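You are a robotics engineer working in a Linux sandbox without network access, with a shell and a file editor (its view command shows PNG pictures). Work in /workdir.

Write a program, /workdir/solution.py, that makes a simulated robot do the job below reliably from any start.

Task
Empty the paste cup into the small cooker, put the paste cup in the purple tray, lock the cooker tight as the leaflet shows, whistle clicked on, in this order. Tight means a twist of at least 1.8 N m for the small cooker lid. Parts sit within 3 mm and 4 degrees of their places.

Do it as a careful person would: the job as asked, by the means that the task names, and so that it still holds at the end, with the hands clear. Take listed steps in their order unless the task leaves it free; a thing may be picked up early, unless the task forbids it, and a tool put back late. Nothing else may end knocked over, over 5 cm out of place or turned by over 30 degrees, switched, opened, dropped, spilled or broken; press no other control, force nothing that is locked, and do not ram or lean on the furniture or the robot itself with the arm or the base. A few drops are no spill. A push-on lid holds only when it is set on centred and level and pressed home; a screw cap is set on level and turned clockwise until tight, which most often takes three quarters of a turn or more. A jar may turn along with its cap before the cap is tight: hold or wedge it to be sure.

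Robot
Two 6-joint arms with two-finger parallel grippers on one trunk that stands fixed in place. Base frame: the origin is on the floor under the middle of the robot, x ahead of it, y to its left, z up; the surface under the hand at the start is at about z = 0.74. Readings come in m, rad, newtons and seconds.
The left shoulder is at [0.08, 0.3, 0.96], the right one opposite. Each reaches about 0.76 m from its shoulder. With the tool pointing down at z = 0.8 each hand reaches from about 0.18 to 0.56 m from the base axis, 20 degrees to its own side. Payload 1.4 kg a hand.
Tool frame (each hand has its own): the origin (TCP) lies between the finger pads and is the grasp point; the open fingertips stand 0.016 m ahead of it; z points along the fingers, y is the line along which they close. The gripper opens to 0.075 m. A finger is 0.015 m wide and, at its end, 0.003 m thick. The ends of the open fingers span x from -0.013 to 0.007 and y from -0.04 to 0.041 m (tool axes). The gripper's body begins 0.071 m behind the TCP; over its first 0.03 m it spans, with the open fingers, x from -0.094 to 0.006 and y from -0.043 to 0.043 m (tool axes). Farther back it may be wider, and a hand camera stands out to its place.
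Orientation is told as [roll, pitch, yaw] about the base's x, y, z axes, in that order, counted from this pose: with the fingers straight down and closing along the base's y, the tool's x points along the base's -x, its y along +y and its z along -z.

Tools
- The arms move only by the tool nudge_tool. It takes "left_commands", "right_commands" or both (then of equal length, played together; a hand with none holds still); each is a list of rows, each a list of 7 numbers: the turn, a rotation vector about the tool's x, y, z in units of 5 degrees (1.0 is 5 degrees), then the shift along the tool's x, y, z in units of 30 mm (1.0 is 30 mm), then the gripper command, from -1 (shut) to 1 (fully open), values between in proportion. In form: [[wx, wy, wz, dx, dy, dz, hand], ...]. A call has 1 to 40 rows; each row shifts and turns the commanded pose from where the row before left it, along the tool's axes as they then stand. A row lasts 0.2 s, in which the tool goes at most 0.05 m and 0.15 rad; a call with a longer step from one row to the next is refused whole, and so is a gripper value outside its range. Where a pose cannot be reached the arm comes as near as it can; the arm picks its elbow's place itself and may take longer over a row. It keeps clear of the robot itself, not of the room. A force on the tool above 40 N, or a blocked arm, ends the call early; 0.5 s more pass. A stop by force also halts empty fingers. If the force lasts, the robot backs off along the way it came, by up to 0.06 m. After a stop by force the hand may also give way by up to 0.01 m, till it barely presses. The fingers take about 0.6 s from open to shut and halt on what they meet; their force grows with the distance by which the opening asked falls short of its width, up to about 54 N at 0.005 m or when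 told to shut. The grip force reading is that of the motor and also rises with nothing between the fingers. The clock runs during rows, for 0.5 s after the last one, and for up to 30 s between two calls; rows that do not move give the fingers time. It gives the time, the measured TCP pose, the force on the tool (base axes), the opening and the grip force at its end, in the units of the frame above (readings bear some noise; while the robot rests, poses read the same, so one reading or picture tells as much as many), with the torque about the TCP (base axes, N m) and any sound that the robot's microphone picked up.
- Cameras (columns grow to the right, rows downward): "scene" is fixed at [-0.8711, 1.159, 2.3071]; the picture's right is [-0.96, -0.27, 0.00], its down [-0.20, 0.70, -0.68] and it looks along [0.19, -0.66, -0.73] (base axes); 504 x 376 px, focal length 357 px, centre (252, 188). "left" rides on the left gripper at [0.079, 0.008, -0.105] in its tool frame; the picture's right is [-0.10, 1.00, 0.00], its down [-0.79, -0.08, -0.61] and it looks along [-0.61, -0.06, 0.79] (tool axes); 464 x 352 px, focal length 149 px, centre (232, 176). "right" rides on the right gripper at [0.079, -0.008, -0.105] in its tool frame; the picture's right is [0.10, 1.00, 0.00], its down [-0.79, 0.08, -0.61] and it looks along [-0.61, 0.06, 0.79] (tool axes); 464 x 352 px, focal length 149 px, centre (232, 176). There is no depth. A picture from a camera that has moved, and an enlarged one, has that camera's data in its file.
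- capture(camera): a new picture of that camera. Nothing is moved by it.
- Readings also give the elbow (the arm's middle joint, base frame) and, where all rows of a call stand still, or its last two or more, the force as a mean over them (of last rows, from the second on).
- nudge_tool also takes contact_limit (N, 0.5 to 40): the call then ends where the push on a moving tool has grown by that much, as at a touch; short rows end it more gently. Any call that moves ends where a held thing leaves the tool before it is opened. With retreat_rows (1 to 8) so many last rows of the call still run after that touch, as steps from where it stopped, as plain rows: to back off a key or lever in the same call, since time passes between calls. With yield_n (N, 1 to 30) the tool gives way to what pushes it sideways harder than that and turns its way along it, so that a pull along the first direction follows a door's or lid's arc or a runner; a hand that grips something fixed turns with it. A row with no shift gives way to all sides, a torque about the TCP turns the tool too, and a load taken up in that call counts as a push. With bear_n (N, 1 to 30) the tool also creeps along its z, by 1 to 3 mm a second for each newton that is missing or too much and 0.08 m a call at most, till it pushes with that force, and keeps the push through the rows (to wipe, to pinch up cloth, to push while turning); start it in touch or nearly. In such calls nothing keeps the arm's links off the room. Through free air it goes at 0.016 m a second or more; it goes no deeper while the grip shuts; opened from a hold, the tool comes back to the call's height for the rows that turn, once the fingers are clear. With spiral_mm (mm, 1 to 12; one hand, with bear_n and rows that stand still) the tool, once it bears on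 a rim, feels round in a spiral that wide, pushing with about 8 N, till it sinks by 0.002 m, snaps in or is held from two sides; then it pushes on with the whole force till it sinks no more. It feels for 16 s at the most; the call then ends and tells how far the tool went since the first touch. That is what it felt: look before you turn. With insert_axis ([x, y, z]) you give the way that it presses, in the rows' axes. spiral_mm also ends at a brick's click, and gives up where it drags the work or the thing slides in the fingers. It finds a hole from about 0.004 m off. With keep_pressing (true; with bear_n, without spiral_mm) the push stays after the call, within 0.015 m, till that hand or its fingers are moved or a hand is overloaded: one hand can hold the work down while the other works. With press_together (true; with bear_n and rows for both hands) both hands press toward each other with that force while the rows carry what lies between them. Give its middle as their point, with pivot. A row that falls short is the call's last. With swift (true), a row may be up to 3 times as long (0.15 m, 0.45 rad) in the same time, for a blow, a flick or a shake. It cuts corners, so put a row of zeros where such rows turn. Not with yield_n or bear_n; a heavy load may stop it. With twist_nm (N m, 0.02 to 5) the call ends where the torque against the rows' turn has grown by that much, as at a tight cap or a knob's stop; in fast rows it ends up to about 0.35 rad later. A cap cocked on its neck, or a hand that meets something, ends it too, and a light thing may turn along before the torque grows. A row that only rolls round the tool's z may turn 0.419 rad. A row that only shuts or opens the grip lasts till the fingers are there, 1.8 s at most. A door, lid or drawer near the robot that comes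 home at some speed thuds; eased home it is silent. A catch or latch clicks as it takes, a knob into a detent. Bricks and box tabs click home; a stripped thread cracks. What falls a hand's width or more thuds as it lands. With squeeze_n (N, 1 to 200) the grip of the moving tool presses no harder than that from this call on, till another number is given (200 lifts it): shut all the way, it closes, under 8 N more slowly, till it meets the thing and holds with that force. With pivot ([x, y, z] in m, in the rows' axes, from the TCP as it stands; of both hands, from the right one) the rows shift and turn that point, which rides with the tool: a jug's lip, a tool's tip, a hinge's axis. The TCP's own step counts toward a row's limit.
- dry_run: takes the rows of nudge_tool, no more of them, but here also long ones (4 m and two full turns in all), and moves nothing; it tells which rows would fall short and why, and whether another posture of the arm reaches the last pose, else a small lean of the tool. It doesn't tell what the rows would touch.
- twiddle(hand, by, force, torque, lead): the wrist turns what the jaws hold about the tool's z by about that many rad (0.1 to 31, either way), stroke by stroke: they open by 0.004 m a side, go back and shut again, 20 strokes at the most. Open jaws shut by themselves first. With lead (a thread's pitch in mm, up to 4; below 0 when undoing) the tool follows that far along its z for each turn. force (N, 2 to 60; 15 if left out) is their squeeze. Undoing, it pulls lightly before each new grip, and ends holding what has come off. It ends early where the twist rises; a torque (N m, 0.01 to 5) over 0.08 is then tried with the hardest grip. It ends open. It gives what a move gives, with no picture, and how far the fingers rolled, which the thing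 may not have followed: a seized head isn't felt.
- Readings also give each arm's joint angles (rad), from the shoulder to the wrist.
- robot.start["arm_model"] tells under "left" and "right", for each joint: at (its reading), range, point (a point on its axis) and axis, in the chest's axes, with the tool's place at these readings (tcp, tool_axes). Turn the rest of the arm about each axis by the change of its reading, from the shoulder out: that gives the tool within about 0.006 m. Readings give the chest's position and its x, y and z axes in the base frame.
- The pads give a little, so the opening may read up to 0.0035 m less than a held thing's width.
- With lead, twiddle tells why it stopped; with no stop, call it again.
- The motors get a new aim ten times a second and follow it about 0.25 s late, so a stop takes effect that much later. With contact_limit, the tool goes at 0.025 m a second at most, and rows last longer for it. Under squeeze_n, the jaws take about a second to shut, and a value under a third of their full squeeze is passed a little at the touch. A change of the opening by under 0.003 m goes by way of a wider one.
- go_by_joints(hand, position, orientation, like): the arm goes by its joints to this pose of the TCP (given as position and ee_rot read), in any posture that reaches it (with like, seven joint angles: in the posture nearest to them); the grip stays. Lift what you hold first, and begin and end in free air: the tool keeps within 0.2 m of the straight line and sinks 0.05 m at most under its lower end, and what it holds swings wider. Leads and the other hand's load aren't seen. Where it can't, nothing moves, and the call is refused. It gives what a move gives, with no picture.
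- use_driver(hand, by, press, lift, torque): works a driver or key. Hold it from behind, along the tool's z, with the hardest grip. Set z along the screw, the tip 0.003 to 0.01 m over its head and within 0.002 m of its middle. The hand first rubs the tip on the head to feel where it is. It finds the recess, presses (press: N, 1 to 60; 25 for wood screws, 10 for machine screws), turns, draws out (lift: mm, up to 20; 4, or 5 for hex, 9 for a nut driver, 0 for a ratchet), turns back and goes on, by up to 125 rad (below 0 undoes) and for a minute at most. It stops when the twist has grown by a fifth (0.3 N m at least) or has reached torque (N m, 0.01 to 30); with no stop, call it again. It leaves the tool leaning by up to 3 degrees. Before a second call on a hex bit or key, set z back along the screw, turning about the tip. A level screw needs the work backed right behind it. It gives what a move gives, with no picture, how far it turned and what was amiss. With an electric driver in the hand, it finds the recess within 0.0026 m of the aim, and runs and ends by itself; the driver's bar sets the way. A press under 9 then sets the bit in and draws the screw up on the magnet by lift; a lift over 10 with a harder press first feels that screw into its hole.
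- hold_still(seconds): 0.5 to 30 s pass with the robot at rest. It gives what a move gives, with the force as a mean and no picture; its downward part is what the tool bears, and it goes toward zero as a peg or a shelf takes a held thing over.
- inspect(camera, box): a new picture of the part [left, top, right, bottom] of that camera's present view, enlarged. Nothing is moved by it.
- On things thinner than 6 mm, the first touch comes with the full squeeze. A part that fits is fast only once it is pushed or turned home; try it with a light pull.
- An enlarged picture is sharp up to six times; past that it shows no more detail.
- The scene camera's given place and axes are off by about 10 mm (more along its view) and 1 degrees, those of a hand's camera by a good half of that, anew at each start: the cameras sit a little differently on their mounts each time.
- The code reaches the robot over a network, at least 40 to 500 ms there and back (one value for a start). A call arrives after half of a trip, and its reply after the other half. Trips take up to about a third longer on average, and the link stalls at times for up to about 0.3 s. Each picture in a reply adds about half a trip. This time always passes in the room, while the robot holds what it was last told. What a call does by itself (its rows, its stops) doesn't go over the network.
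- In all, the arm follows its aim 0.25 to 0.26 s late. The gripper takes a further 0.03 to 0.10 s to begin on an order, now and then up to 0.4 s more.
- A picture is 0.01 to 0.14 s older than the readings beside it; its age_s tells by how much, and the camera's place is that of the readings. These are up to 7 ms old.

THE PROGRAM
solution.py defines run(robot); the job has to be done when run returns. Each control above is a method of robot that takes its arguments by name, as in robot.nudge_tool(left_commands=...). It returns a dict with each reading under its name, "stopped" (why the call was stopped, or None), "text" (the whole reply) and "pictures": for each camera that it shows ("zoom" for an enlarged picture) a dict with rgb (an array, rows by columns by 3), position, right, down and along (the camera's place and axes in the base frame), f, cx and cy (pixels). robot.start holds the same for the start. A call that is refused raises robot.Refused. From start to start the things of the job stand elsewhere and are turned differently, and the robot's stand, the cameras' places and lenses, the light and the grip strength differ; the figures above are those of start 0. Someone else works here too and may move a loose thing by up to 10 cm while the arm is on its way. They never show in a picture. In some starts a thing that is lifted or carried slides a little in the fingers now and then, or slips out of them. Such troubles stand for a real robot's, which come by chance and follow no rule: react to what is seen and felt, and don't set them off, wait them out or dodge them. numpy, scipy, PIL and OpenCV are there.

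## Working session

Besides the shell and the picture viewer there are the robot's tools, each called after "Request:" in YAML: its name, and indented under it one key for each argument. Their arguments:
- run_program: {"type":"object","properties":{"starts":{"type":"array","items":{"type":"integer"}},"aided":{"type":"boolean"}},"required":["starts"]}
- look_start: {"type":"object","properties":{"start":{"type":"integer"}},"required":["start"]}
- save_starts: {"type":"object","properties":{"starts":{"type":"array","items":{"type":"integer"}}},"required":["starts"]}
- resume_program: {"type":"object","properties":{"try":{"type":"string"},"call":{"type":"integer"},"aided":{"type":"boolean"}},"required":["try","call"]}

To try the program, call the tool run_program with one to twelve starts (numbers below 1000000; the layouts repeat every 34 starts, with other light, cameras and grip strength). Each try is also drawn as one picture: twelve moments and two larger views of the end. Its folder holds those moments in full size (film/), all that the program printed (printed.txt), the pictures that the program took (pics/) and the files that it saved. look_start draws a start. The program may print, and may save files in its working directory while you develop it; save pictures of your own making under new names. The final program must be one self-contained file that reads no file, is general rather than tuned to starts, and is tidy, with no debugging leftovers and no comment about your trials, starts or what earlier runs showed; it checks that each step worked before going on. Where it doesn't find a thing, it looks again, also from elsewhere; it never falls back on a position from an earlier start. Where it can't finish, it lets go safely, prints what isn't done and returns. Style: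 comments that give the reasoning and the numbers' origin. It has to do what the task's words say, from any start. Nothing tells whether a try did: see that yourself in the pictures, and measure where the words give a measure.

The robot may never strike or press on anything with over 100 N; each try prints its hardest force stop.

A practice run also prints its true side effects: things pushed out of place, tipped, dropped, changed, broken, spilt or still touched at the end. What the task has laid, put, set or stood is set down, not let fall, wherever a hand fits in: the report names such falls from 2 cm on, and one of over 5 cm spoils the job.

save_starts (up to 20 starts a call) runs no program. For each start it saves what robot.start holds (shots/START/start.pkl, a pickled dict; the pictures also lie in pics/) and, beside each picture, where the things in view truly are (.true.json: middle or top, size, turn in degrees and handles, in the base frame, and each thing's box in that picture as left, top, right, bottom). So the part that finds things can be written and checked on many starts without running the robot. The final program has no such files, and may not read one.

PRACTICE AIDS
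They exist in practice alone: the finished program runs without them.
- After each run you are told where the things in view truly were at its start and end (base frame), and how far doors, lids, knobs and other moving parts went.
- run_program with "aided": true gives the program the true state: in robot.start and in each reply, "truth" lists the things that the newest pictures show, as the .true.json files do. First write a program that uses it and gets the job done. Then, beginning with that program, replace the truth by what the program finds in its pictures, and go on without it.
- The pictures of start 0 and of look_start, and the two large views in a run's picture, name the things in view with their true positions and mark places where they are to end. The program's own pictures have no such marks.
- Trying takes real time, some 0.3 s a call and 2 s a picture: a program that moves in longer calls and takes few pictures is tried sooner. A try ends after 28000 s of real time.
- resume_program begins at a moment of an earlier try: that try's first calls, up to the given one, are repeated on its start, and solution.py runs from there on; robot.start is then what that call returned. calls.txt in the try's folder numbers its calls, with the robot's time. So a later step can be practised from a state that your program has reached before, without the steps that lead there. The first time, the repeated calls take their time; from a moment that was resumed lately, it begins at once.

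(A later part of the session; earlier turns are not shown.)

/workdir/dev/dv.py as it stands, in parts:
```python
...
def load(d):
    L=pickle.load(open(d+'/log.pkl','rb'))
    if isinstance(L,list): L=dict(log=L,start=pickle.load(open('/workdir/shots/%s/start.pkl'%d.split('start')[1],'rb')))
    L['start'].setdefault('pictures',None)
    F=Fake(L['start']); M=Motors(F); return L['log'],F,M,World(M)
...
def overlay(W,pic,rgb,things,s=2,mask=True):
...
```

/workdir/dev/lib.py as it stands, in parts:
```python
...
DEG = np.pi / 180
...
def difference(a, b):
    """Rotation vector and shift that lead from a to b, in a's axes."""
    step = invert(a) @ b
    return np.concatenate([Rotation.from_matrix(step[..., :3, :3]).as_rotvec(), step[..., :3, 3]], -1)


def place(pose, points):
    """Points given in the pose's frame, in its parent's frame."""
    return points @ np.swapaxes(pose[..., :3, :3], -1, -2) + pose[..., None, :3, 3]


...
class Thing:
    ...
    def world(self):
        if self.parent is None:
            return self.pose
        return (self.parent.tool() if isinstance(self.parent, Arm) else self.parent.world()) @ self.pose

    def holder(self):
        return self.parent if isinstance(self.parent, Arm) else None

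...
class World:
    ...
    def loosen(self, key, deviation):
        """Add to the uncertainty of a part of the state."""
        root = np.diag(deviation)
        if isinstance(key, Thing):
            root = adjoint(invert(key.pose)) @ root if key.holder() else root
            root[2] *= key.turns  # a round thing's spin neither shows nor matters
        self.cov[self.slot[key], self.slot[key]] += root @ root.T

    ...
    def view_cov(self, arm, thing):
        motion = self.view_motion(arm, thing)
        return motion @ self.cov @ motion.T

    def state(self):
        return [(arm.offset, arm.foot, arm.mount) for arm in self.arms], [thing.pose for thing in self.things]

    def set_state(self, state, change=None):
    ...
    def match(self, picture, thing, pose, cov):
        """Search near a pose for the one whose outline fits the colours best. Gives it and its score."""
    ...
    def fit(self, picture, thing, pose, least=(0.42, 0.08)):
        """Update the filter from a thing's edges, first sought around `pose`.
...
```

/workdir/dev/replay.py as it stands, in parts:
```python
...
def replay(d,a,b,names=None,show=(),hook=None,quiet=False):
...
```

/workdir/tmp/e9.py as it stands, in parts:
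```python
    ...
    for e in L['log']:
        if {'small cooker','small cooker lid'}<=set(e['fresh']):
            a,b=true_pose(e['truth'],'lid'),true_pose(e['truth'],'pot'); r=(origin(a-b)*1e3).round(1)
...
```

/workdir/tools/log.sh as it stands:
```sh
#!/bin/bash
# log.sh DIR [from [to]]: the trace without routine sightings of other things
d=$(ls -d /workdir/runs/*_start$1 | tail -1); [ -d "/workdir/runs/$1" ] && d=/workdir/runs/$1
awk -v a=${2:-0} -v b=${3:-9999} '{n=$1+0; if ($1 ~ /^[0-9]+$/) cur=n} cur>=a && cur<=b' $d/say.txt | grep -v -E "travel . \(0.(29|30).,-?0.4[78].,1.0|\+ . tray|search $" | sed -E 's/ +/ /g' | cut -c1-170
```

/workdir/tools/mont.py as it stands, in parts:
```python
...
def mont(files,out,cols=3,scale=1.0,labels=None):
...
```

View /workdir/tmp/m.png

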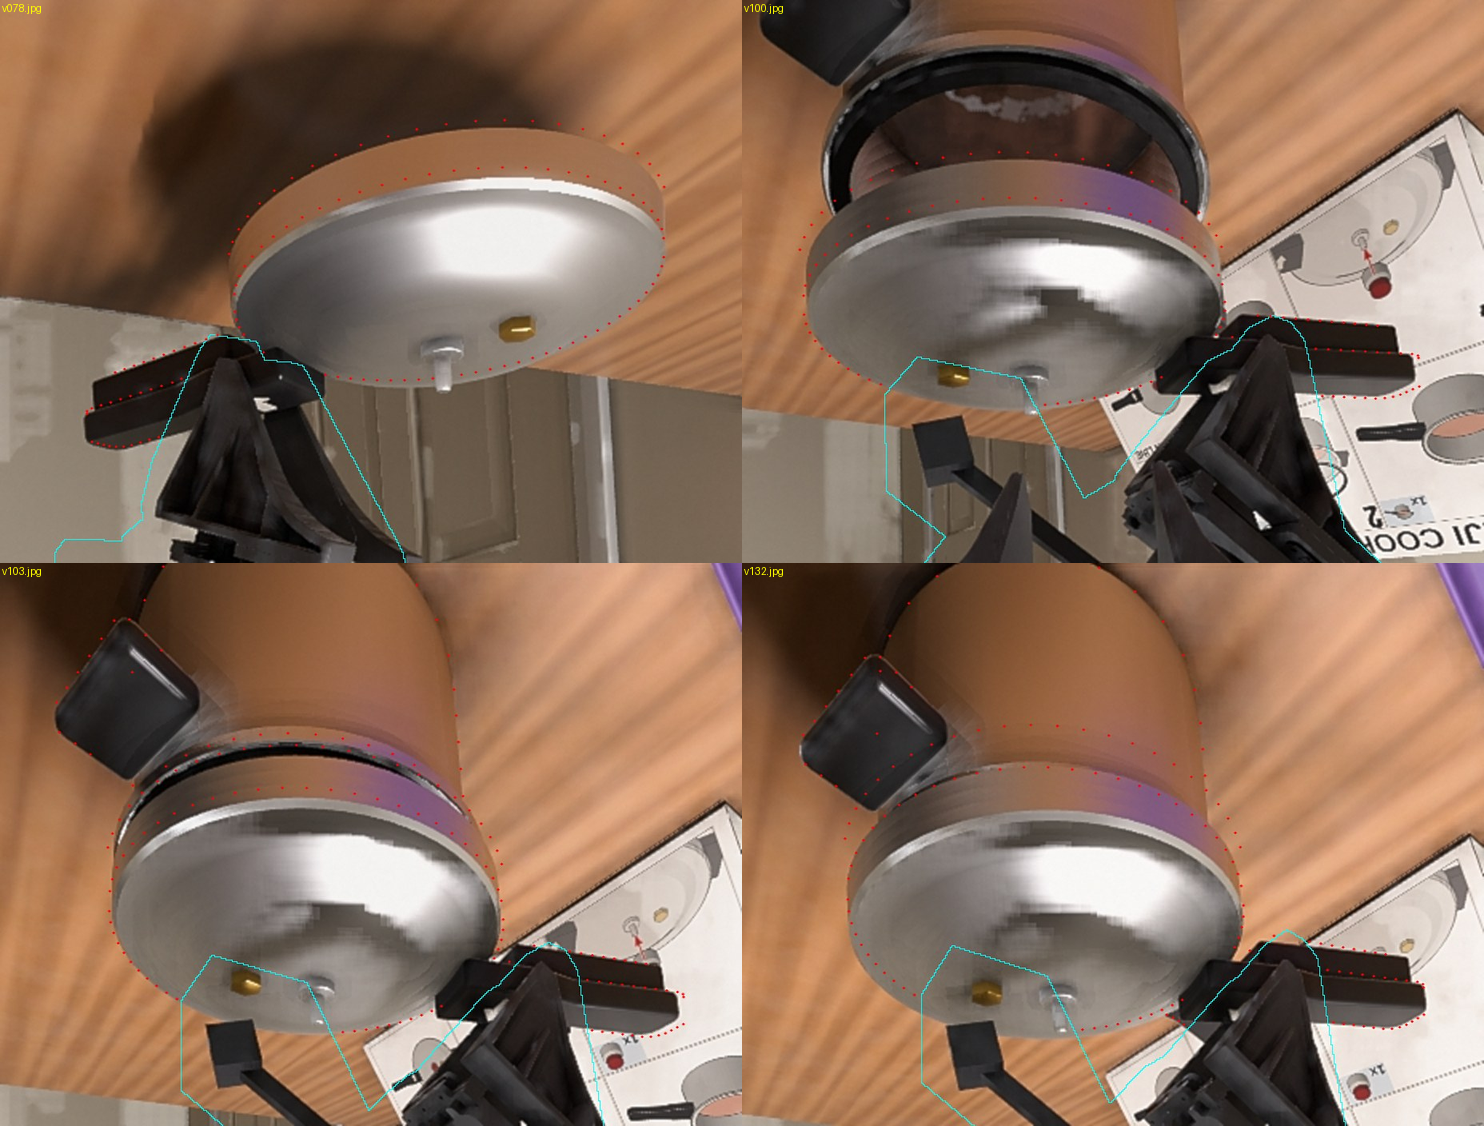

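```bash
cd /workdir && cat dev/replay.py; cat dev/rec.py; cat tools/build.sh; python3 - <<'E'
import pickle
L=pickle.load(open('runs/029_start14/log.pkl','rb'))
print(type(L), len(L), L.keys() if isinstance(L,dict) else L[0].keys())
E
```

```text
"replay.py rundir from to [things] [-v n,n]: the vision again on logged pictures; from must be a step start"
import sys,re; sys.path[:0]=['/workdir/dev']
from dv import *
def restore(d,n,M,W):
    S=pickle.load(open(d+'/state%03d.pkl'%n,'rb')); W.cov,W.area=S['cov'],S['area']; by={x.name:x for x in (*W.things,*M.arms)}
    for a,x in zip(M.arms,S['arms']): a.__dict__.update(x)
    for t,(t.pose,p,t.hidden,t.weight,t.spots) in zip(W.things,S['things']): t.parent=by.get(p)
SKIP=None
def steps(d): return [(int(m[1]),m[2]) for m in re.finditer(r'^ *(\d+) +[\d.]+ (survey|empty_cup|stow_cup|seat_gasket|set_lid|tighten|click_whistle)',open(d+'/say.txt').read(),re.M)]
def replay(d,a,b,names=None,show=(),hook=None,quiet=False):
    L=pickle.load(open(d+'/log.pkl','rb')); pics={e['n']:e for e in L['log']}
    L['start']['pictures']=None; F=Fake(L['start']); M=Motors(F); W=World(M); P=Planner(W); a and restore(d,a,M,W); by={t.name:t for t in W.things}; ims=[]; out=[]
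    moves=dict(L.get('moves',[])); text=open(d+'/say.txt').read().splitlines(); picking=None; pushed=False
    if not a:
        for e in L['log'][:2]: at(F,M,e); W.calibrate(M.arms[e['h']=='right'])
        W.leaflet.pose=true_pose(L['log'][-1]['truth'],'leaflet')
    for l in text:
        m=re.match(r' *(\d+) +[\d.]+ +(.*)',l)
        if not m: continue
        n,w=int(m[1]),m[2].split()
        if n<a or n>b or not w: continue
        for k in sorted(moves):
            if k<=n:
                r=moves.pop(k)
                if k>a: M.take({**r,'text':''})
        if w[0]=='pick': picking=by[w[2]]
        if w[0]=='lower' and w[1]=='lid': W.gasket.hidden=True
        if w[0]=='jaws' and w[2]=='0' and picking:
            arm=M.arms[w[1]=='r']; t=picking; picking=None; tools=P.holds[t].tools.reshape(-1,4,4); here=invert(t.world())@arm.tool()
            tool=tools[np.argmin(length(difference(here,tools)[:,:3]))]
            if 'moves' in L: grip=invert(here); grip=shift(y=-(grip@tool)[1,3])@grip
            else: grip=invert(invert(t.world())@shift(z=.002*(t is W.gasket))@t.world()@tool)
            W.put(t,arm.tool()@grip,slip(1.8,1,.6),arm)
        if w[0]=='push': pushed=True
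        if w[0]=='look_at' and pushed: pushed=False; W.loosen(W.pot,spread(0,3,3,0)); W.put(W.lid,W.pot.world()@upright(0,0,LID_SEAT,0),spread(.5,3,1,1),W.pot)
        if w[0]=='release':
            t=by[w[1]]; sup=by.get(w[2]) if len(w)>2 else None
            if sup is None: W.put(t,upright(*origin(t.world())[:2],W.floor(t.world()),heading(t.world())),spread(.3,3,4,.5))
            else: W.put(t,t.world(),spread(2,2,2,2),sup)
        if w[0] in('+','MISS') and n>a and n in pics:
            e=pics[n]; t=by[w[2]]; arm=M.arms[e['h']=='right']
            if 'pic' not in e:
                for x in pics.values(): x.pop('pic',None)
                at(F,M,e); e['pic']=W.shoot(arm)
            if SKIP and SKIP(W,e,t): continue
            W.note=None; t0=time.time(); ok=W.find(e['pic'],t); T=true_pose(e['truth'],t.name) if NAMES[t.name] in e['fresh'] else None
            if hook: hook(W,e,t,ok)
            if n in show: ims=[x for x in ims if x[0]!=n]+[(n,overlay(W,e['pic'],e['cam']['rgb'],[x for x in W.things[1:6] if not x.hidden]))]
            if names and t.name not in names: continue
            o=''
            if t.pose is not None and T is not None:
                sup=W.lid if t is W.whistle else W.pot; S=true_pose(e['truth'],sup.name); er=(origin(t.world())-origin(T))*1e3
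                low=place(t.world(),t.skin)[:,2].min(); er[2]=(low-T[2,3])*1e3
                o='err(%.1f,%.1f,%.1f) l%.1f'%(*er,lean(t.world())/DEG)
                if t is not sup and length(origin(T-S)[:2])<.03: o+=' REL(%.1f,%.1f)'%tuple(er[:2]-origin(sup.world()-S)[:2]*1e3)
            out.append('%d %s %s %s%s s%.1f %s %s'%(n,'+' if ok else 'MISS',e['h'][0],t.name,'*' if t.holder() else '',0 if t.pose is None else W.visible(e['pic'],t,t.world())[1],o,'' if W.note is None else ' '.join('%.2f/%.2f'%x for x in W.note[0])+' !%d'%W.note[1]))
            if not quiet: print(out[-1],flush=True)
    if ims: mont([x[1] for x in ims],'/workdir/tmp/m.png',2,.8)
    return out
if __name__=='__main__':
    A=sys.argv[1:]; show=()
    if '-v' in A: i=A.index('-v'); show=[int(x) for x in A[i+1].split(',')]; A=A[:i]
    d='/workdir/runs/'+A[0]; a=int(A[1]) if A[1].isdigit() else [n for n,s in steps(d) if s==A[1]][0]
    replay(d,a,int(A[2]) if A[2][0]!='+' else a+int(A[2]),A[3].split(',') if len(A)>3 else None,show)
# ---- dev harness
import pickle, time as _time
np.set_printoptions(precision=4, suppress=True, linewidth=200)
def say(*a):
    with open('say.txt', 'a') as f: print(*a, file=f)
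class Rec:
    def __init__(s, robot):
        s.robot = robot; s.start = robot.start; s.Refused = robot.Refused; s.n = 0; s.t = {}; s.log = []; s.moves = []; s.last = robot.start; s.truth = {o['name']: o for o in robot.start.get('truth', [])}; s.fresh = []
    def __getattr__(s, k):
        def f(**kw):
            s.n += 1; t0 = _time.time(); r = getattr(s.robot, k)(**kw); s.t[k] = s.t.get(k, 0) + _time.time() - t0
            for l in r['text'].splitlines():
                if r.get('stopped') or any(w in l for w in ('short', 'reach', 'heard', 'clear')): say('    TEXT', l[:200]) if ':' not in l[:30] or any(w in l for w in ('short', 'reach', 'heard', 'clear', 'stop')) else 0
            if 'left_position' in r: s.last = r; s.moves.append((s.n, {a: b for a, b in r.items() if a not in ('pictures', 'text', 'truth')}))
            if r.get('truth'): s.truth.update({o['name']: o for o in r['truth']}); s.fresh = [o['name'] for o in r['truth']]
            if k in ('capture', 'inspect'):
                s.log.append(dict(n=s.n, h=kw['camera'], box=kw.get('box'), cam=list(r['pictures'].values())[0], r={a: b for a, b in s.last.items() if a not in ('pictures', 'text', 'truth')}, truth=dict(s.truth), fresh=s.fresh))
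            return r
        return f
    def save(s): pickle.dump(dict(start={k: v for k, v in s.start.items() if k != 'pictures'}, log=s.log, moves=s.moves), open('log.pkl', 'wb'))
#!/bin/bash
# build.sh [harness]: joins src/ into lib.py; solution.py is that, plus a dev harness if one is named
cd /workdir; python3 - "$@" <<'P'
import glob,sys
t="\n\n\n".join(open(f).read().strip("\n") for f in sorted(glob.glob("src/*.py")))+"\n"
open("dev/lib.py","w").write(t)
if len(sys.argv)>1:
    open("solution.py","w").write(t+("" if sys.argv[1]=="final" else "".join("\n\n"+open(f).read() for f in sys.argv[1:])))
P
<class 'dict'> 3 dict_keys(['start', 'log', 'moves'])
```

```bash
cd /workdir && cat > tmp/f1.py <<'E'
import sys; sys.path[:0]=['/workdir/dev']
from replay import *
import replay as RP
d='/workdir/runs/029_start14'; ims=[]
def hook(W,e,t,ok):
    if t is W.lid and t.holder():
        st,cov=W.state(),W.cov.copy(); before=t.world(); res=[]
        for k in range(6):
            W.set_state(st); W.cov=cov.copy(); W.loosen(t,np.r_[np.ones(3)*5*DEG,np.ones(3)*.003])
            pose,sc=W.match(e['pic'],t,t.world(),W.view_cov(e['pic'].arm,t)); s=W.fit(e['pic'],t,pose,(0,0))
            res.append((s,sc,W.note,W.state()))
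        res.sort(key=lambda r:-r[0]); W.set_state(res[0][3]); P=t.world()
        print(e['n'],[round(r[0],2) for r in res],[round(r[1],2) for r in res],res[0][2],'change',np.round(difference(before,P)*np.r_[[1/DEG]*3,[1e3]*3],1),'low %.4f'%place(P,t.skin)[:,2].min(),e['truth']['small cooker lid'])
        ims.append(overlay(W,e['pic'],e['cam']['rgb'],[W.lid]))
        W.set_state(st); W.cov=cov
replay(d,67,104,['x'],hook=hook,quiet=True)
mont(ims[:4],'/workdir/tmp/m.png',2,.8)
E
python3 tmp/f1.py
```

```text
78 [np.float64(0.42), np.float64(0.41), np.float64(0.39), np.float64(0.38), np.float64(0.37), np.float64(0.34)] [np.float32(0.69), np.float32(0.69), np.float32(0.69), np.float32(0.69), np.float32(0.69), np.float32(0.69)] ([(np.float64(0.47), np.float32(0.82)), (np.float64(0.3), np.float32(0.26))], 4) change [ 0.1  0.8 -5.  -1.5  4.4  1.4] low 0.7894 {'name': 'small cooker lid', 'centre': [0.488, -0.498, 0.817], 'size': [0.304, 0.179, 0.05], 'yaw': -121.0, 'tilt': 1, 'foot_top_z': [0.788, 0.846]}
100 [np.float64(0.54), np.float64(0.5), np.float64(0.47), np.float64(0.46), np.float64(0.44), np.float64(0.27)] [np.float32(0.55), np.float32(0.56), np.float32(0.56), np.float32(0.56), np.float32(0.55), np.float32(0.55)] ([(np.float64(0.38), np.float32(0.67)), (np.float64(0.91), np.float32(0.19))], 1) change [-2.2  0.6 -1.2  0.7 -1.2 -1.5] low 0.8827 {'name': 'small cooker lid', 'centre': [0.499, 0.064, 0.912], 'size': [0.304, 0.179, 0.05], 'yaw': 18.0, 'tilt': 2, 'foot_top_z': [0.882, 0.942]}
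103 [np.float64(0.68), np.float64(0.65), np.float64(0.5), np.float64(0.39), np.float64(0.38), np.float64(0.33)] [np.float32(0.61), np.float32(0.62), np.float32(0.62), np.float32(0.62), np.float32(0.63), np.float32(0.63)] ([(np.float64(0.89), np.float32(0.74)), (np.float64(0.2), np.float32(0.13))], 1) change [ 0.1  1.   2.2  0.6 -4.3 -2.4] low 0.8523 {'name': 'small cooker lid', 'centre': [0.503, 0.064, 0.879], 'size': [0.304, 0.179, 0.05], 'yaw': 18.0, 'tilt': 0, 'foot_top_z': [0.853, 0.905]}
```

View /workdir/tmp/m.png

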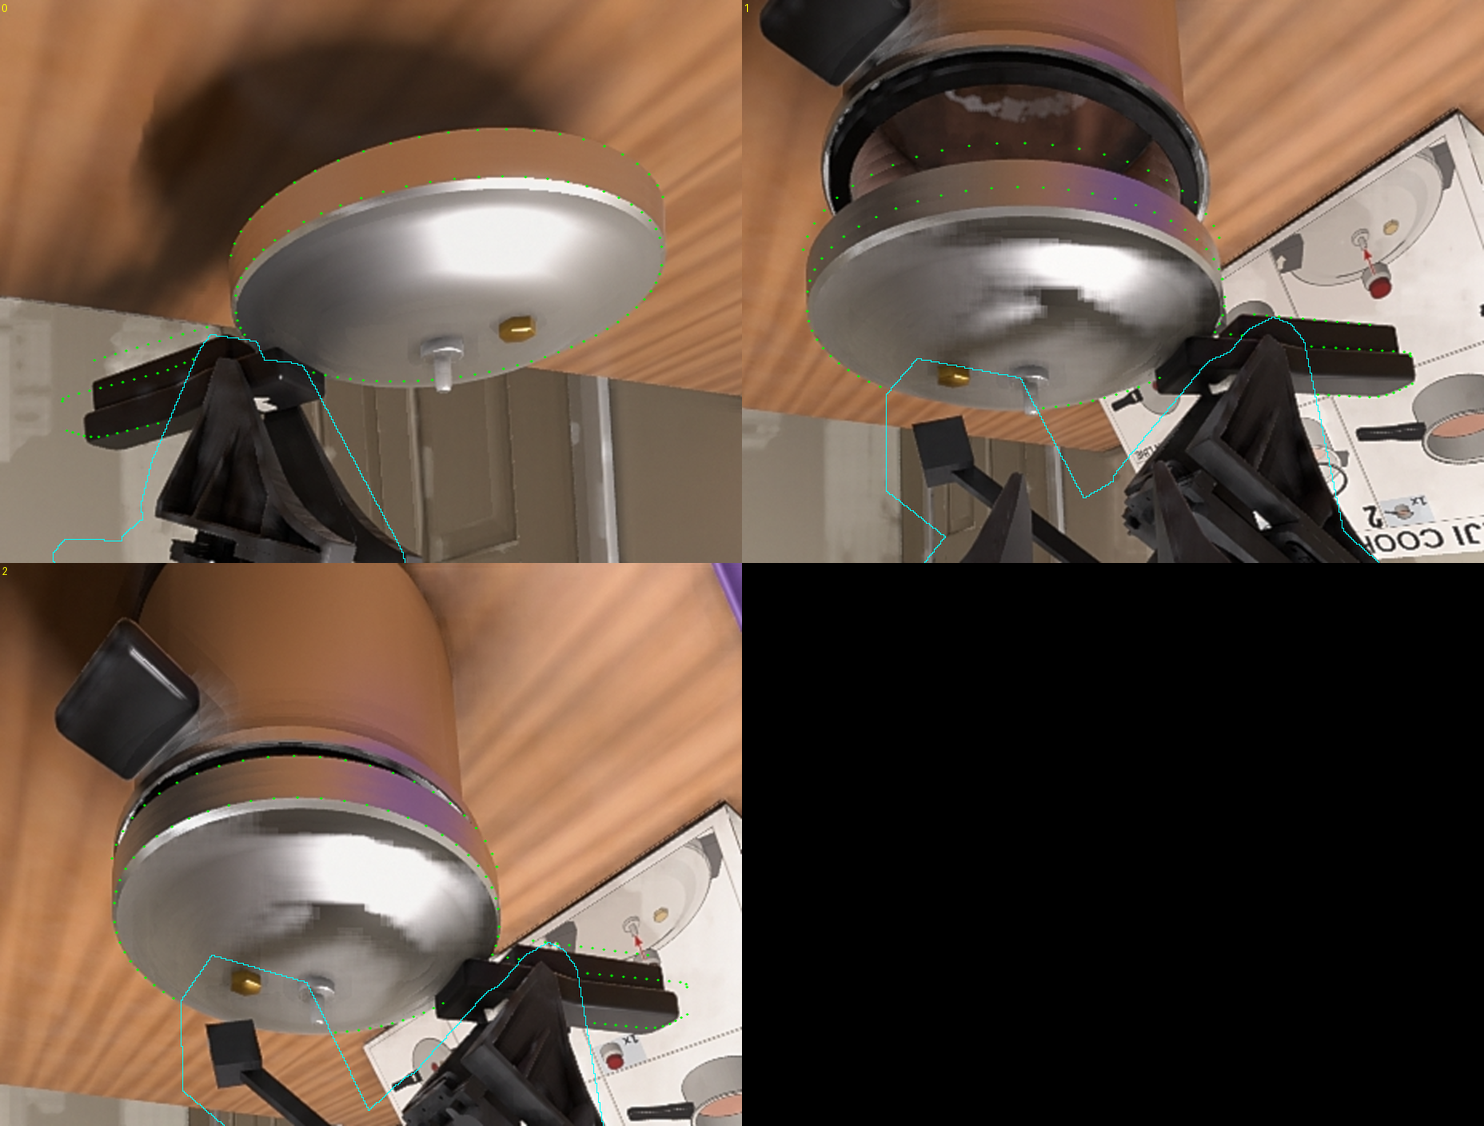

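```bash
cd /workdir && tools/log.sh 029_start3 60 145 2>/dev/null | grep -v -E "\+ . (cup|whistle|lid)|travel|look_at" | cut -c1-150
```

```text
 60 174.7 seat_gasket
 60 174.7 pick right gasket 
 63 184.9 + r gasket s0.6 at(0.5079,0.1649,0.7543) l0.1 err(0.9,-0.1,0.3) 0.97/0.73 !4
 64 189.1 straight r to(0.449,0.213,0.790) miss(-0.3,1.0,1.7) rot(-0.2,-0.6,-0.1)
 65 189.1 + r gasket s0.9 at(0.5079,0.1649,0.7544) l0.1 err(0.9,-0.1,0.4) 0.68/0.87 !1
 66 191.4 straight r to(0.448,0.213,0.770) miss(-0.3,0.5,-0.9) rot(0.0,0.0,0.0)
 66 191.4 settled (0.0,0.3,-0.8)
 67 192.8 jaws r 0 -> 6.4
 68 195.5 straight r to(0.448,0.214,0.829) miss(-1.9,-6.7,-22.8) rot(0.3,2.6,-0.1)
 68 195.5 carry gasket 
 69 195.5 + r gasket s0.8 at(0.5063,0.1590,0.7917) l2.7 err(-2.7,-4.0,5.7) 0.70/1.08 !1
 72 207.4 + l pot s0.7 at(0.4980,-0.1806,0.7400)y152.0 l0.4 err(0.4,-0.3,0.0)y0.0 0.81/0.61 0.98/1.01 !0
 72 207.4 lower gasket goal:pot left
 73 207.4 + r gasket s0.8 at(0.4998,-0.1799,0.9052) l0.9 err(-4.2,-2.9,1.2) 0.65/1.07 !1
 74 211.8 straight r to(0.468,-0.110,0.875) miss(1.2,0.1,7.9) rot(-0.1,-0.9,-0.0)
 75 212.8 adjust(0.00,1.00,0.00,-0.00,0.16,0.00) gasket rel(3.6,1.2,119.0) l1.3
 75 212.8 settled (0.7,-0.4,-0.2)
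 76 212.8 + l pot s0.6 at(0.4980,-0.1808,0.7401)y152.0 l0.4 err(0.4,-0.4,0.1)y0.0 0.67/0.64 1.00/1.05 !2
 76 212.8 + l gasket s0.5 at(0.5053,-0.1772,0.8616) l1.6 err(-0.7,-0.2,5.6) 1.00/0.88 !6
 77 212.8 + r pot s0.4 at(0.4976,-0.1812,0.7402)y152.0 l0.3 err(-0.1,-0.9,0.2)y0.0 0.68/0.45 !3
 77 212.8 + r gasket s0.8 at(0.5100,-0.1753,0.8608) l1.6 err(5.0,1.7,4.8) 0.85/0.99 !0
 78 216.5 straight r to(0.462,-0.113,0.876) miss(-0.1,0.3,-1.7) rot(0.1,-0.2,-0.0)
 78 216.5 settled (0.3,0.5,-0.2)
 79 216.5 + l pot s0.6 at(0.4972,-0.1809,0.7402)y151.8 l0.3 err(-0.4,-0.5,0.2)y-0.2 0.57/0.70 0.85/1.05 !0
 79 216.5 + l gasket s0.5 at(0.4962,-0.1814,0.8599) l1.7 err(-0.8,-0.4,4.9) 0.98/0.86 !2
 80 216.5 + r pot s0.5 at(0.4977,-0.1804,0.7401)y151.6 l0.3 err(0.0,-0.1,0.1)y-0.4 0.65/0.44 0.54/1.17 !5
 80 216.5 + r gasket s0.8 at(0.5000,-0.1797,0.8584) l1.4 err(3.0,1.3,3.4) 0.83/0.96 !0
 81 221.0 sink 14.2 gasket rel(0.0,-0.5,108.8) l0.1 F(0.6,0.6,2.4) lead(0.0,1.7,0.0,-0.1,-0.0,0.0) 
 81 221.0 SEATED True gasket (0.2,0.8) up -1.2 tilt 0.5 yaw -179.5
 81 221.0 release gasket pot
 82 222.4 jaws r 30 -> 30.3 gasket rel(0.1,-0.5,108.8) l0.2
 83 224.9 straight r to(0.459,-0.114,0.945) miss(-3.1,-2.0,-6.5) rot(0.0,0.5,-0.2)
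 84 224.9 + l gasket s0.9 at(0.4959,-0.1807,0.8494) l2.4 err(0.9,2.3,5.4) 0.75/0.94 !2
 84 224.9 + l pot s0.5 at(0.4982,-0.1812,0.7401)y151.6 l0.3 err(0.5,-0.9,0.1)y-0.4 0.64/0.57 0.95/1.01 !3
 85 224.9 + r gasket s0.9 at(0.4958,-0.1811,0.8488) l2.0 err(0.8,1.9,4.8) 0.89/0.80 !6
 85 224.9 MISS r pot s0.1 at(0.4982,-0.1813,0.7402)y151.6 l0.3 err(0.5,-1.0,0.2)y-0.4 
 85 224.9 SEATED False gasket (2.8,1.4) up 3.6 tilt 1.7 yaw -179.5
 85 224.9 TROUBLE the gasket does not lie in its seat
 85 224.9 recover 
 89 237.3 + r pot s0.7 at(0.4979,-0.1810,0.7401)y151.8 l0.4 err(0.2,-0.6,0.1)y-0.2 0.89/0.55 1.00/0.88 !2
 89 237.3 + r gasket s1.0 at(0.4948,-0.1824,0.8480) l1.9 err(-0.2,0.6,4.0) 1.00/0.67 !10
 89 237.3 seat_gasket
 89 237.3 pick right gasket 
 91 241.7 + r pot s0.3 at(0.4975,-0.1797,0.7401)y151.6 l0.4 err(-0.2,0.7,0.1)y-0.4 0.86/0.69 !5
 91 241.7 + r gasket s0.7 at(0.4951,-0.1819,0.8480) l1.8 err(0.1,1.1,4.0) 0.88/0.85 !2
 92 246.2 straight r to(0.463,-0.112,0.885) miss(1.9,0.7,2.2) rot(0.2,-0.6,0.1)
 93 246.2 + r gasket s0.9 at(0.4952,-0.1820,0.8480) l1.7 err(0.2,1.0,4.0) 0.91/0.93 !5
 94 248.2 straight r to(0.463,-0.112,0.865) miss(1.5,-0.3,0.9) rot(0.4,-0.3,-0.1)
 94 248.2 settled (0.3,-0.4,0.8)
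 95 249.6 jaws r 0 -> 5.8
 96 252.3 straight r to(0.465,-0.113,0.926) miss(-1.8,-1.5,-5.9) rot(0.1,0.9,-0.0)
 96 252.3 carry gasket 
 97 252.3 + r gasket s0.8 at(0.4937,-0.1840,0.9012) l2.6 err(1.7,0.0,5.2) 0.93/1.08 !1
100 259.7 + l pot s0.7 at(0.4975,-0.1796,0.7402)y151.7 l0.4 err(-0.1,0.8,0.2)y-0.3 0.77/0.59 1.00/1.02 !1
100 259.7 lower gasket goal:pot left
101 259.7 + r gasket s0.9 at(0.4989,-0.1803,0.8980) l0.3 err(0.9,-0.3,1.0) 0.98/1.05 !1
102 263.2 straight r to(0.469,-0.109,0.880) miss(0.7,-0.3,1.6) rot(0.2,-0.1,0.4)
102 263.2 settled (-0.1,-0.9,0.2)
103 263.2 + l pot s0.7 at(0.4979,-0.1799,0.7403)y151.8 l0.4 err(0.2,0.4,0.3)y-0.2 0.71/0.71 1.00/1.05 !0
103 263.2 + l gasket s0.5 at(0.5008,-0.1791,0.8619) l1.5 err(0.8,-0.1,3.9) 0.92/0.90 !1
104 263.2 + r pot s0.4 at(0.4983,-0.1802,0.7402)y151.8 l0.4 err(0.6,0.2,0.2)y-0.2 0.68/0.68 0.91/1.12 !2
104 263.2 + r gasket s0.8 at(0.5008,-0.1783,0.8621) l1.4 err(0.8,0.7,4.1) 0.98/0.99 !1
105 265.8 adjust(0.00,0.00,0.00,-0.36,-0.23,0.00) gasket rel(4.3,2.3,122.5) l1.7
105 265.8 settled (0.6,0.7,0.4)
106 265.8 + l pot s0.7 at(0.4981,-0.1802,0.7402)y151.7 l0.4 err(0.5,0.1,0.2)y-0.3 0.67/0.70 1.00/1.04 !0
106 265.8 + l gasket s0.5 at(0.5022,-0.1781,0.8630) l1.9 err(1.2,-0.1,5.0) 0.98/0.88 !2
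107 265.8 + r pot s0.4 at(0.4984,-0.1803,0.7402)y151.8 l0.4 err(0.7,0.0,0.2)y-0.2 0.72/0.66 !1
107 265.8 + r gasket s0.8 at(0.5024,-0.1780,0.8628) l1.7 err(1.4,-0.0,4.8) 0.97/1.00 !1
108 269.3 sink 18.5 gasket rel(0.1,0.4,105.6) l0.5 F(-1.9,-0.7,1.1) lead(0.0,1.3,0.1,-0.1,-0.0,-0.0) 
108 269.3 SEATED False gasket (0.6,-0.0) up -4.4 tilt 0.2 yaw -180.0
108 269.3 TROUBLE the gasket has strayed on the way down
108 269.3 recover 
109 271.7 straight r to(0.467,-0.111,0.925) miss(-1.6,-0.2,-4.7) rot(0.0,0.5,-0.1)
113 283.1 + l pot s0.8 at(0.4984,-0.1799,0.7402)y151.9 l0.4 err(0.7,0.4,0.2)y-0.1 0.88/0.59 0.92/1.02 !2
113 283.1 seat_gasket
113 283.1 carry gasket 
114 283.1 + r gasket s0.8 at(0.3966,-0.5186,0.9803) l0.3 err(0.6,1.4,3.3) 0.84/0.90 !0
117 293.2 + l pot s0.7 at(0.4981,-0.1799,0.7402)y151.8 l0.3 err(0.5,0.5,0.2)y-0.2 0.88/0.63 1.00/1.03 !1
117 293.2 lower gasket goal:pot left
118 293.2 + r gasket s0.9 at(0.5008,-0.1787,0.8986) l0.2 err(-0.2,0.3,1.6) 0.93/1.03 !0
119 296.7 straight r to(0.469,-0.110,0.880) miss(2.1,1.1,1.8) rot(-0.1,-0.2,-0.0)
120 297.8 adjust(0.00,0.00,0.00,0.56,-0.00,0.00) gasket rel(0.8,0.6,117.9) l0.4
121 298.8 adjust(0.00,0.00,0.00,-0.59,-0.00,0.00) gasket rel(0.7,0.3,117.7) l0.4
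122 299.8 adjust(0.00,0.00,0.00,-0.62,-0.00,0.00) gasket rel(3.0,1.4,118.4) l0.9
122 299.8 settled (0.2,0.1,-0.2)
123 299.8 + l pot s0.6 at(0.4983,-0.1801,0.7402)y152.0 l0.3 err(0.6,0.3,0.2)y-0.0 0.64/0.67 1.00/1.10 !2
123 299.8 + l gasket s0.5 at(0.5018,-0.1800,0.8590) l1.2 err(0.8,-0.0,4.0) 0.97/0.87 !0
124 299.8 + r pot s0.4 at(0.4986,-0.1802,0.7402)y151.8 l0.3 err(0.9,0.1,0.2)y-0.2 0.63/0.67 0.91/1.23 !2
124 299.8 + r gasket s0.8 at(0.5018,-0.1794,0.8589) l1.0 err(0.8,0.6,3.9) 0.97/0.99 !1
125 303.1 sink 14.7 gasket rel(0.6,-0.7,105.9) l0.7 F(-1.3,-1.1,0.2) lead(0.0,1.2,0.1,-0.1,-0.0,0.1) 
125 303.1 SEATED False gasket (-0.3,0.7) up -4.1 tilt 0.4 yaw -180.0
125 303.1 TROUBLE the gasket has strayed on the way down
125 303.1 recover 
126 305.6 straight r to(0.467,-0.112,0.925) miss(-0.6,0.1,-4.3) rot(0.1,0.8,0.0)
130 317.0 + l pot s0.8 at(0.4985,-0.1799,0.7402)y152.0 l0.3 err(0.8,0.5,0.2)y-0.0 0.90/0.59 0.92/0.96 !1
130 317.0 seat_gasket
130 317.0 carry gasket 
131 317.0 + r gasket s0.9 at(0.3995,-0.5181,0.9810) l0.2 err(0.5,0.9,4.0) 0.73/0.92 !0
134 326.9 + l pot s0.7 at(0.4983,-0.1798,0.7402)y151.9 l0.3 err(0.6,0.6,0.2)y-0.1 0.82/0.63 1.00/1.00 !1
134 326.9 lower gasket goal:pot left
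135 326.9 + r gasket s0.9 at(0.5011,-0.1796,0.8990) l0.2 err(0.1,0.4,2.0) 0.97/1.03 !0
136 330.2 straight r to(0.468,-0.109,0.880) miss(2.0,-0.2,0.8) rot(-0.0,-0.7,0.1)
137 331.3 adjust(0.00,0.00,0.00,0.58,0.31,0.00) gasket rel(2.8,1.9,118.8) l1.4
137 331.3 settled (-0.2,0.6,-0.2)
138 331.3 + l pot s0.6 at(0.4980,-0.1800,0.7402)y151.8 l0.3 err(0.3,0.3,0.2)y-0.2 0.64/0.69 1.00/1.11 !1
138 331.3 + l gasket s0.5 at(0.5010,-0.1781,0.8591) l1.6 err(1.0,-0.1,5.1) 0.97/0.86 !0
139 331.3 + r pot s0.4 at(0.4983,-0.1802,0.7402)y151.7 l0.3 err(0.6,0.1,0.2)y-0.3 0.67/0.65 0.91/1.24 !2
139 331.3 + r gasket s0.9 at(0.5008,-0.1776,0.8590) l1.4 err(0.8,0.4,5.0) 0.96/0.99 !1
140 333.7 adjust(0.00,0.00,0.00,-0.11,-0.41,0.00) gasket rel(2.4,1.9,118.6) l1.3
140 333.7 settled (-0.7,0.7,-0.2)
141 333.7 + l pot s0.6 at(0.4982,-0.1802,0.7402)y151.7 l0.3 err(0.5,0.2,0.2)y-0.3 0.63/0.68 1.00/1.08 !0
141 333.7 + l gasket s0.5 at(0.5007,-0.1786,0.8592) l1.6 err(0.7,0.4,4.2) 0.98/0.89 !1
142 333.7 + r pot s0.4 at(0.4982,-0.1802,0.7402)y151.7 l0.3 err(0.5,0.2,0.2)y-0.3 0.67/0.65 0.69/1.09 !0
142 333.7 + r gasket s0.9 at(0.5007,-0.1786,0.8589) l1.3 err(0.7,0.4,3.9) 0.96/0.98 !0
143 336.9 sink 14.7 gasket rel(-0.3,-0.1,105.8) l0.4 F(-1.4,0.6,1.6) lead(0.0,1.3,0.0,0.0,0.0,0.0) 
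143 336.9 SEATED False gasket (0.6,0.6) up -4.2 tilt 0.1 yaw -179.9
143 336.9 TROUBLE the gasket has strayed on the way down
143 336.9 recover 
144 339.3 straight r to(0.466,-0.111,0.926) miss(-1.0,-1.0,-4.3) rot(0.1,0.9,-0.3)
```

```bash
cd /workdir && tools/log.sh 029_start1 63 158 2>/dev/null | grep -v -E "\+ . (cup|whistle|lid)|look_at|\+ . pot|adjust|settled" | cut -c1-140; echo; tools/log.sh 029_start0 39 93 2>/dev/null | grep -E "jaws|sink|SEATED|TROUBLE"; tools/log.sh 029_start22 39 130 2>/dev/null | grep -E "jaws|sink|SEATED|TROUBLE"
```

```text
 63 177.9 seat_gasket
 63 177.9 pick left gasket 
 65 189.3 travel l (0.453,0.320,0.883) t37 miss(0.1,-0.1,-0.4,0.8,-0.1,-0.1)
 66 189.3 + l gasket s0.8 at(0.4709,0.2453,0.7548) l0.0 err(1.9,1.3,0.8) 1.00/0.70 !0
 67 194.2 straight l to(0.453,0.320,0.791) miss(-1.2,0.2,-1.1) rot(-0.1,0.2,-0.1)
 68 194.2 + l gasket s0.9 at(0.4708,0.2454,0.7548) l0.0 err(1.8,1.4,0.8) 0.60/0.87 !2
 69 197.1 straight l to(0.453,0.320,0.771) miss(-1.2,-0.2,-1.3) rot(-0.2,0.1,-0.1)
 71 200.1 jaws l 0 -> 6.1
 72 203.0 straight l to(0.455,0.320,0.831) miss(0.6,0.0,0.9) rot(0.0,-0.1,0.1)
 72 203.0 carry gasket 
 73 203.0 + l gasket s0.8 at(0.4798,0.2481,0.8033) l6.5 err(3.8,1.1,10.3) 0.99/1.06 !22
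 TEXT left joints allow a turn about the tool's z of: [2.269, -1.92]
 TEXT stopped in row 10 (left hand): the held thing left the tool; the commanded pose is now the measured one
 74 207.7 TROUBLE the arm was stopped: stopped in row 10 (left hand): the held thing left the tool; the commanded pose is now the measured o
 74 207.7 recover 
 76 213.9 travel r (0.333,-0.299,1.080) t20 miss(-0.0,0.6,-0.6,-0.0,0.4,0.4)
 78 218.2 travel l (0.328,0.299,1.078) t20 miss(-0.2,-0.7,1.1,-0.4,-0.1,-0.3)
 79 218.2 + l gasket s1.0 at(0.5094,0.2290,0.7501) l2.2 err(0.4,2.0,8.1) 0.90/0.64 !3
 79 218.2 seat_gasket
 79 218.2 pick left gasket 
 80 223.9 travel l (0.508,0.303,0.877) t39 miss(-0.3,0.3,0.1,-0.6,0.1,0.0)
 81 223.9 + l gasket s0.8 at(0.5105,0.2289,0.7502) l3.6 err(1.5,1.9,8.2) 0.94/0.72 !12
 82 228.3 straight l to(0.508,0.305,0.789) miss(2.8,-1.3,-1.8) rot(0.3,0.0,0.0)
 83 228.3 + l gasket s0.9 at(0.5107,0.2287,0.7500) l4.0 err(1.7,1.7,8.0) 0.58/0.87 !4
 84 231.2 straight l to(0.508,0.304,0.770) miss(1.2,-0.9,-0.6) rot(0.0,-0.1,-0.0)
 85 232.8 jaws l 0 -> 6.6
 86 235.7 straight l to(0.509,0.304,0.829) miss(1.3,-0.1,-3.9) rot(-0.0,-0.1,0.1)
 86 235.7 carry gasket 
 87 235.7 + l gasket s0.8 at(0.5108,0.2275,0.8063) l4.6 err(-0.2,0.5,7.3) 0.57/1.10 !1
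 88 242.6 travel l (0.481,-0.007,0.916) t37 miss(-0.3,-0.4,0.4,-0.2,0.7,-0.1)
 89 247.0 travel r (0.457,-0.171,1.000) t34 miss(-0.7,1.6,-1.4,0.2,-0.7,-0.4)
 90 247.0 lower gasket goal:pot right
 91 247.0 + l gasket s0.8 at(0.4360,-0.0696,0.8994) l1.7 err(-0.0,2.4,1.4) 0.87/1.05 !1
 92 252.4 straight l to(0.480,-0.007,0.876) miss(-0.2,-0.8,2.0) rot(-0.3,-0.1,0.1)
 93 252.4 + r gasket s0.9 at(0.4359,-0.0702,0.8620) l1.7 err(0.9,1.8,4.0) 0.95/0.78 !1
 94 252.4 + l gasket s0.8 at(0.4358,-0.0701,0.8621) l1.3 err(0.8,1.9,4.1) 0.86/1.02 !0
 96 256.4 + r gasket s0.9 at(0.4360,-0.0672,0.8585) l1.4 err(1.0,0.8,3.5) 0.97/0.76 !2
 97 256.4 + l gasket s0.8 at(0.4360,-0.0672,0.8584) l1.1 err(1.0,0.8,3.4) 0.88/1.00 !0
100 261.4 + r gasket s0.9 at(0.4350,-0.0689,0.8587) l1.4 err(1.0,1.1,2.7) 0.97/0.76 !1
101 261.4 + l gasket s0.8 at(0.4349,-0.0691,0.8591) l1.2 err(0.9,0.9,4.1) 0.83/1.04 !0
102 266.1 sink 15.3 gasket rel(-0.7,-0.4,106.6) l0.4 F(-1.6,1.2,2.0) lead(-0.0,1.4,-0.1,0.0,-0.0,0.1) 
102 266.1 SEATED True gasket (-1.0,-0.5) up -3.4 tilt 0.3 yaw -39.9
102 266.1 release gasket pot
103 267.8 jaws l 30 -> 29.4 gasket rel(-5.2,-5.0,107.8) l1.2
104 270.5 straight l to(0.473,-0.010,0.942) miss(-1.3,-0.8,-5.0) rot(0.2,0.5,0.1)
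105 270.5 + r gasket s1.0 at(0.4282,-0.0642,0.8461) l0.6 err(1.2,-0.2,1.1) 0.92/0.76 !8
106 270.5 + l gasket s0.9 at(0.4245,-0.0604,0.8464) l0.5 err(-2.5,3.6,1.4) 0.63/0.83 !4
106 270.5 SEATED False gasket (-3.6,2.4) up 2.3 tilt 0.2 yaw -39.9
106 270.5 TROUBLE the gasket does not lie in its seat
106 270.5 recover 
109 284.5 travel r (0.330,-0.301,1.077) t19 miss(-0.2,0.1,0.6,-0.2,0.2,-0.2)
110 284.5 + r gasket s1.0 at(0.4271,-0.0628,0.8466) l0.5 err(0.1,1.2,1.6) 0.94/0.59 !30
110 284.5 seat_gasket
110 284.5 pick left gasket 
111 292.0 travel l (0.358,-0.110,0.970) t37 miss(-0.7,0.4,0.3,-0.7,-0.4,-0.3)
112 292.0 + l gasket s0.7 at(0.4261,-0.0632,0.8466) l0.5 err(-0.9,0.8,1.6) 0.99/0.82 !10
113 296.5 straight l to(0.362,-0.105,0.884) miss(-1.0,-2.1,-2.1) rot(-0.2,0.1,0.1)
114 296.5 + l gasket s0.9 at(0.4267,-0.0639,0.8465) l0.3 err(-0.3,0.1,1.5) 0.89/0.86 !2
115 299.3 straight l to(0.362,-0.105,0.865) miss(-1.3,-1.2,-1.9) rot(-0.1,0.4,0.1)
120 306.0 jaws l 0 -> 9.8
120 306.0 TROUBLE the gasket is not in the hand
120 306.0 recover 
121 307.7 jaws l 30 -> 29.9
122 310.4 straight l to(0.361,-0.104,0.920) miss(-0.3,-2.1,-1.8) rot(0.2,-0.2,0.1)
125 320.5 travel r (0.331,-0.301,1.080) t20 miss(-0.3,0.2,-0.1,-0.2,0.3,-0.5)
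126 320.5 + r gasket s1.0 at(0.4276,-0.0627,0.8462) l0.4 err(-0.4,1.3,1.2) 0.96/0.61 !6
126 320.5 seat_gasket
126 320.5 pick left gasket 
127 327.6 travel l (0.361,-0.109,0.971) t38 miss(-0.5,0.6,-0.4,-0.3,-0.2,-0.1)
128 327.6 + l gasket s0.7 at(0.4273,-0.0625,0.8458) l0.4 err(-0.7,1.5,0.8) 1.00/0.81 !3
129 332.0 straight l to(0.363,-0.104,0.884) miss(-1.8,-0.0,-5.2) rot(-0.0,0.5,0.0)
130 332.0 + l gasket s0.7 at(0.4268,-0.0618,0.8458) l0.4 err(-1.2,2.2,0.8) 0.63/0.83 !5
131 334.9 straight l to(0.362,-0.103,0.865) miss(-0.8,-1.2,-1.1) rot(0.0,0.3,0.1)
132 336.5 jaws l 0 -> 9.3
133 339.4 straight l to(0.362,-0.105,0.924) miss(0.1,-0.9,-6.6) rot(0.1,0.8,0.9)
133 339.4 carry gasket 
134 339.4 + l gasket s0.7 at(0.4271,-0.0649,0.9044) l4.5 err(3.1,-1.9,12.4) 0.89/0.99 !19
135 342.3 travel l (0.371,-0.117,0.921) t36 miss(-0.2,-0.8,0.4,-0.4,-0.2,0.1)
136 345.4 travel r (0.458,-0.291,1.027) t34 miss(-0.2,0.5,0.2,0.2,-0.4,-0.1)
137 345.4 lower gasket goal:pot right
138 345.4 + l gasket s0.7 at(0.4273,-0.0655,0.9014) l1.1 err(1.3,-1.5,3.4) 0.87/1.01 !8
139 350.2 straight l to(0.373,-0.116,0.879) miss(0.2,-1.4,0.8) rot(-0.0,-0.1,-0.5)
143 354.2 + r gasket s0.6 at(0.4266,-0.0656,0.8540) l2.6 err(-0.4,-4.6,1.0) 0.85/0.80 !1
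144 354.2 MISS l pot s0.4 at(0.4279,-0.0624,0.7397)y4.8 l0.3 err(0.8,-0.7,-0.3)y0.8 0.55/0.62 0.39/0.58 !1
144 354.2 + l gasket s0.7 at(0.4262,-0.0657,0.8536) l1.7 err(-0.8,-4.7,1.6) 0.61/0.91 !0
147 359.7 + r gasket s0.6 at(0.4298,-0.0620,0.8561) l0.9 err(-0.2,-4.0,3.1) 0.93/0.70 !13
148 359.7 + l gasket s0.7 at(0.4309,-0.0604,0.8549) l0.8 err(0.9,-2.4,1.9) 0.92/0.90 !2
152 365.7 + r gasket s0.6 at(0.4275,-0.0645,0.8570) l1.6 err(0.5,-1.5,4.0) 0.96/0.70 !1
153 365.7 + l gasket s0.7 at(0.4277,-0.0644,0.8565) l1.8 err(0.7,-1.4,3.5) 0.57/0.96 !0
154 370.4 sink 12.8 gasket rel(0.3,-0.1,108.2) l1.5 F(-0.5,1.5,-0.3) lead(-0.0,1.7,-0.0,0.0,-0.1,0.1) 
154 370.4 SEATED True gasket (-0.3,-0.1) up -1.8 tilt 1.2 yaw -29.7
154 370.4 release gasket pot
155 372.1 jaws l 30 -> 30.2 gasket rel(0.4,-0.0,108.2) l1.5
156 374.8 straight l to(0.372,-0.114,0.948) miss(0.1,-0.9,1.9) rot(-0.0,-0.3,0.1)
157 374.8 + r gasket s1.0 at(0.4256,-0.0647,0.8468) l0.7 err(-0.4,-3.7,1.8) 0.71/0.79 !1
158 374.8 + l gasket s0.8 at(0.4256,-0.0639,0.8464) l0.6 err(-0.4,-2.9,1.4) 0.73/0.86 !1
158 374.8 SEATED True gasket (-1.9,-0.9) up 1.2 tilt 0.8 yaw -29.7
158 374.8 set_lid
158 374.8 pick right lid 

 47 134.4 jaws r 0 -> 6.3
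 67 167.1 sink 13.1 gasket rel(0.4,-1.0,105.9) l0.6 F(-1.3,-1.1,1.0) lead(-0.0,1.5,0.1,0.0,0.2,-0.1) 
 67 167.1 SEATED False gasket (-0.5,1.1) up -4.1 tilt 0.3 yaw 149.7
 67 167.1 TROUBLE the gasket has strayed on the way down
 89 209.4 sink 12.6 gasket rel(1.1,-0.5,106.4) l0.4 F(-0.6,-1.1,1.1) lead(0.0,1.6,-0.0,0.1,-0.0,-0.0) 
 89 209.4 SEATED True gasket (-0.9,0.3) up -3.6 tilt 0.3 yaw 150.1
 90 210.9 jaws r 30 -> 30.0 gasket rel(2.8,-8.3,108.2) l1.6
 93 213.4 SEATED True gasket (-0.7,0.8) up 1.2 tilt 0.6 yaw 150.1
 49 133.9 sink 19.6 z0.7401 F(-0.4,-0.8,0.9) lead(-0.0,1.2,0.3,0.0,-0.0,-0.2) 
 51 136.8 jaws r 75 -> 75.1 z0.7399
 63 168.0 jaws l 0 -> 6.9
 71 201.5 sink 19.0 z0.7463 F(-1.9,4.6,4.0) lead(-0.0,2.1,0.3,-0.1,0.0,-0.1) 
 73 204.4 jaws l 30 -> 29.4 z0.7460
 83 236.8 jaws r 0 -> 6.0
 97 267.4 sink 14.0 gasket rel(1.4,0.6,105.4) l0.1 F(-2.1,-1.1,0.9) lead(0.0,1.6,-0.1,0.1,0.0,-0.0) 
 97 267.4 SEATED False gasket (-0.2,-0.9) up -4.6 tilt 0.3 yaw 160.2
 97 267.4 TROUBLE the gasket has strayed on the way down
114 299.3 sink 15.2 gasket rel(0.1,-0.1,106.9) l0.7 F(-1.6,-1.8,1.2) lead(0.0,1.8,-0.1,0.2,0.1,0.0) 
114 299.3 SEATED True gasket (0.2,0.5) up -3.1 tilt 0.5 yaw 160.0
115 300.7 jaws r 30 -> 29.9 gasket rel(1.8,-7.5,108.6) l1.3
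118 303.1 SEATED True gasket (-1.0,1.3) up 0.1 tilt 1.2 yaw 160.0
124 317.6 jaws r 0 -> 37.8
```

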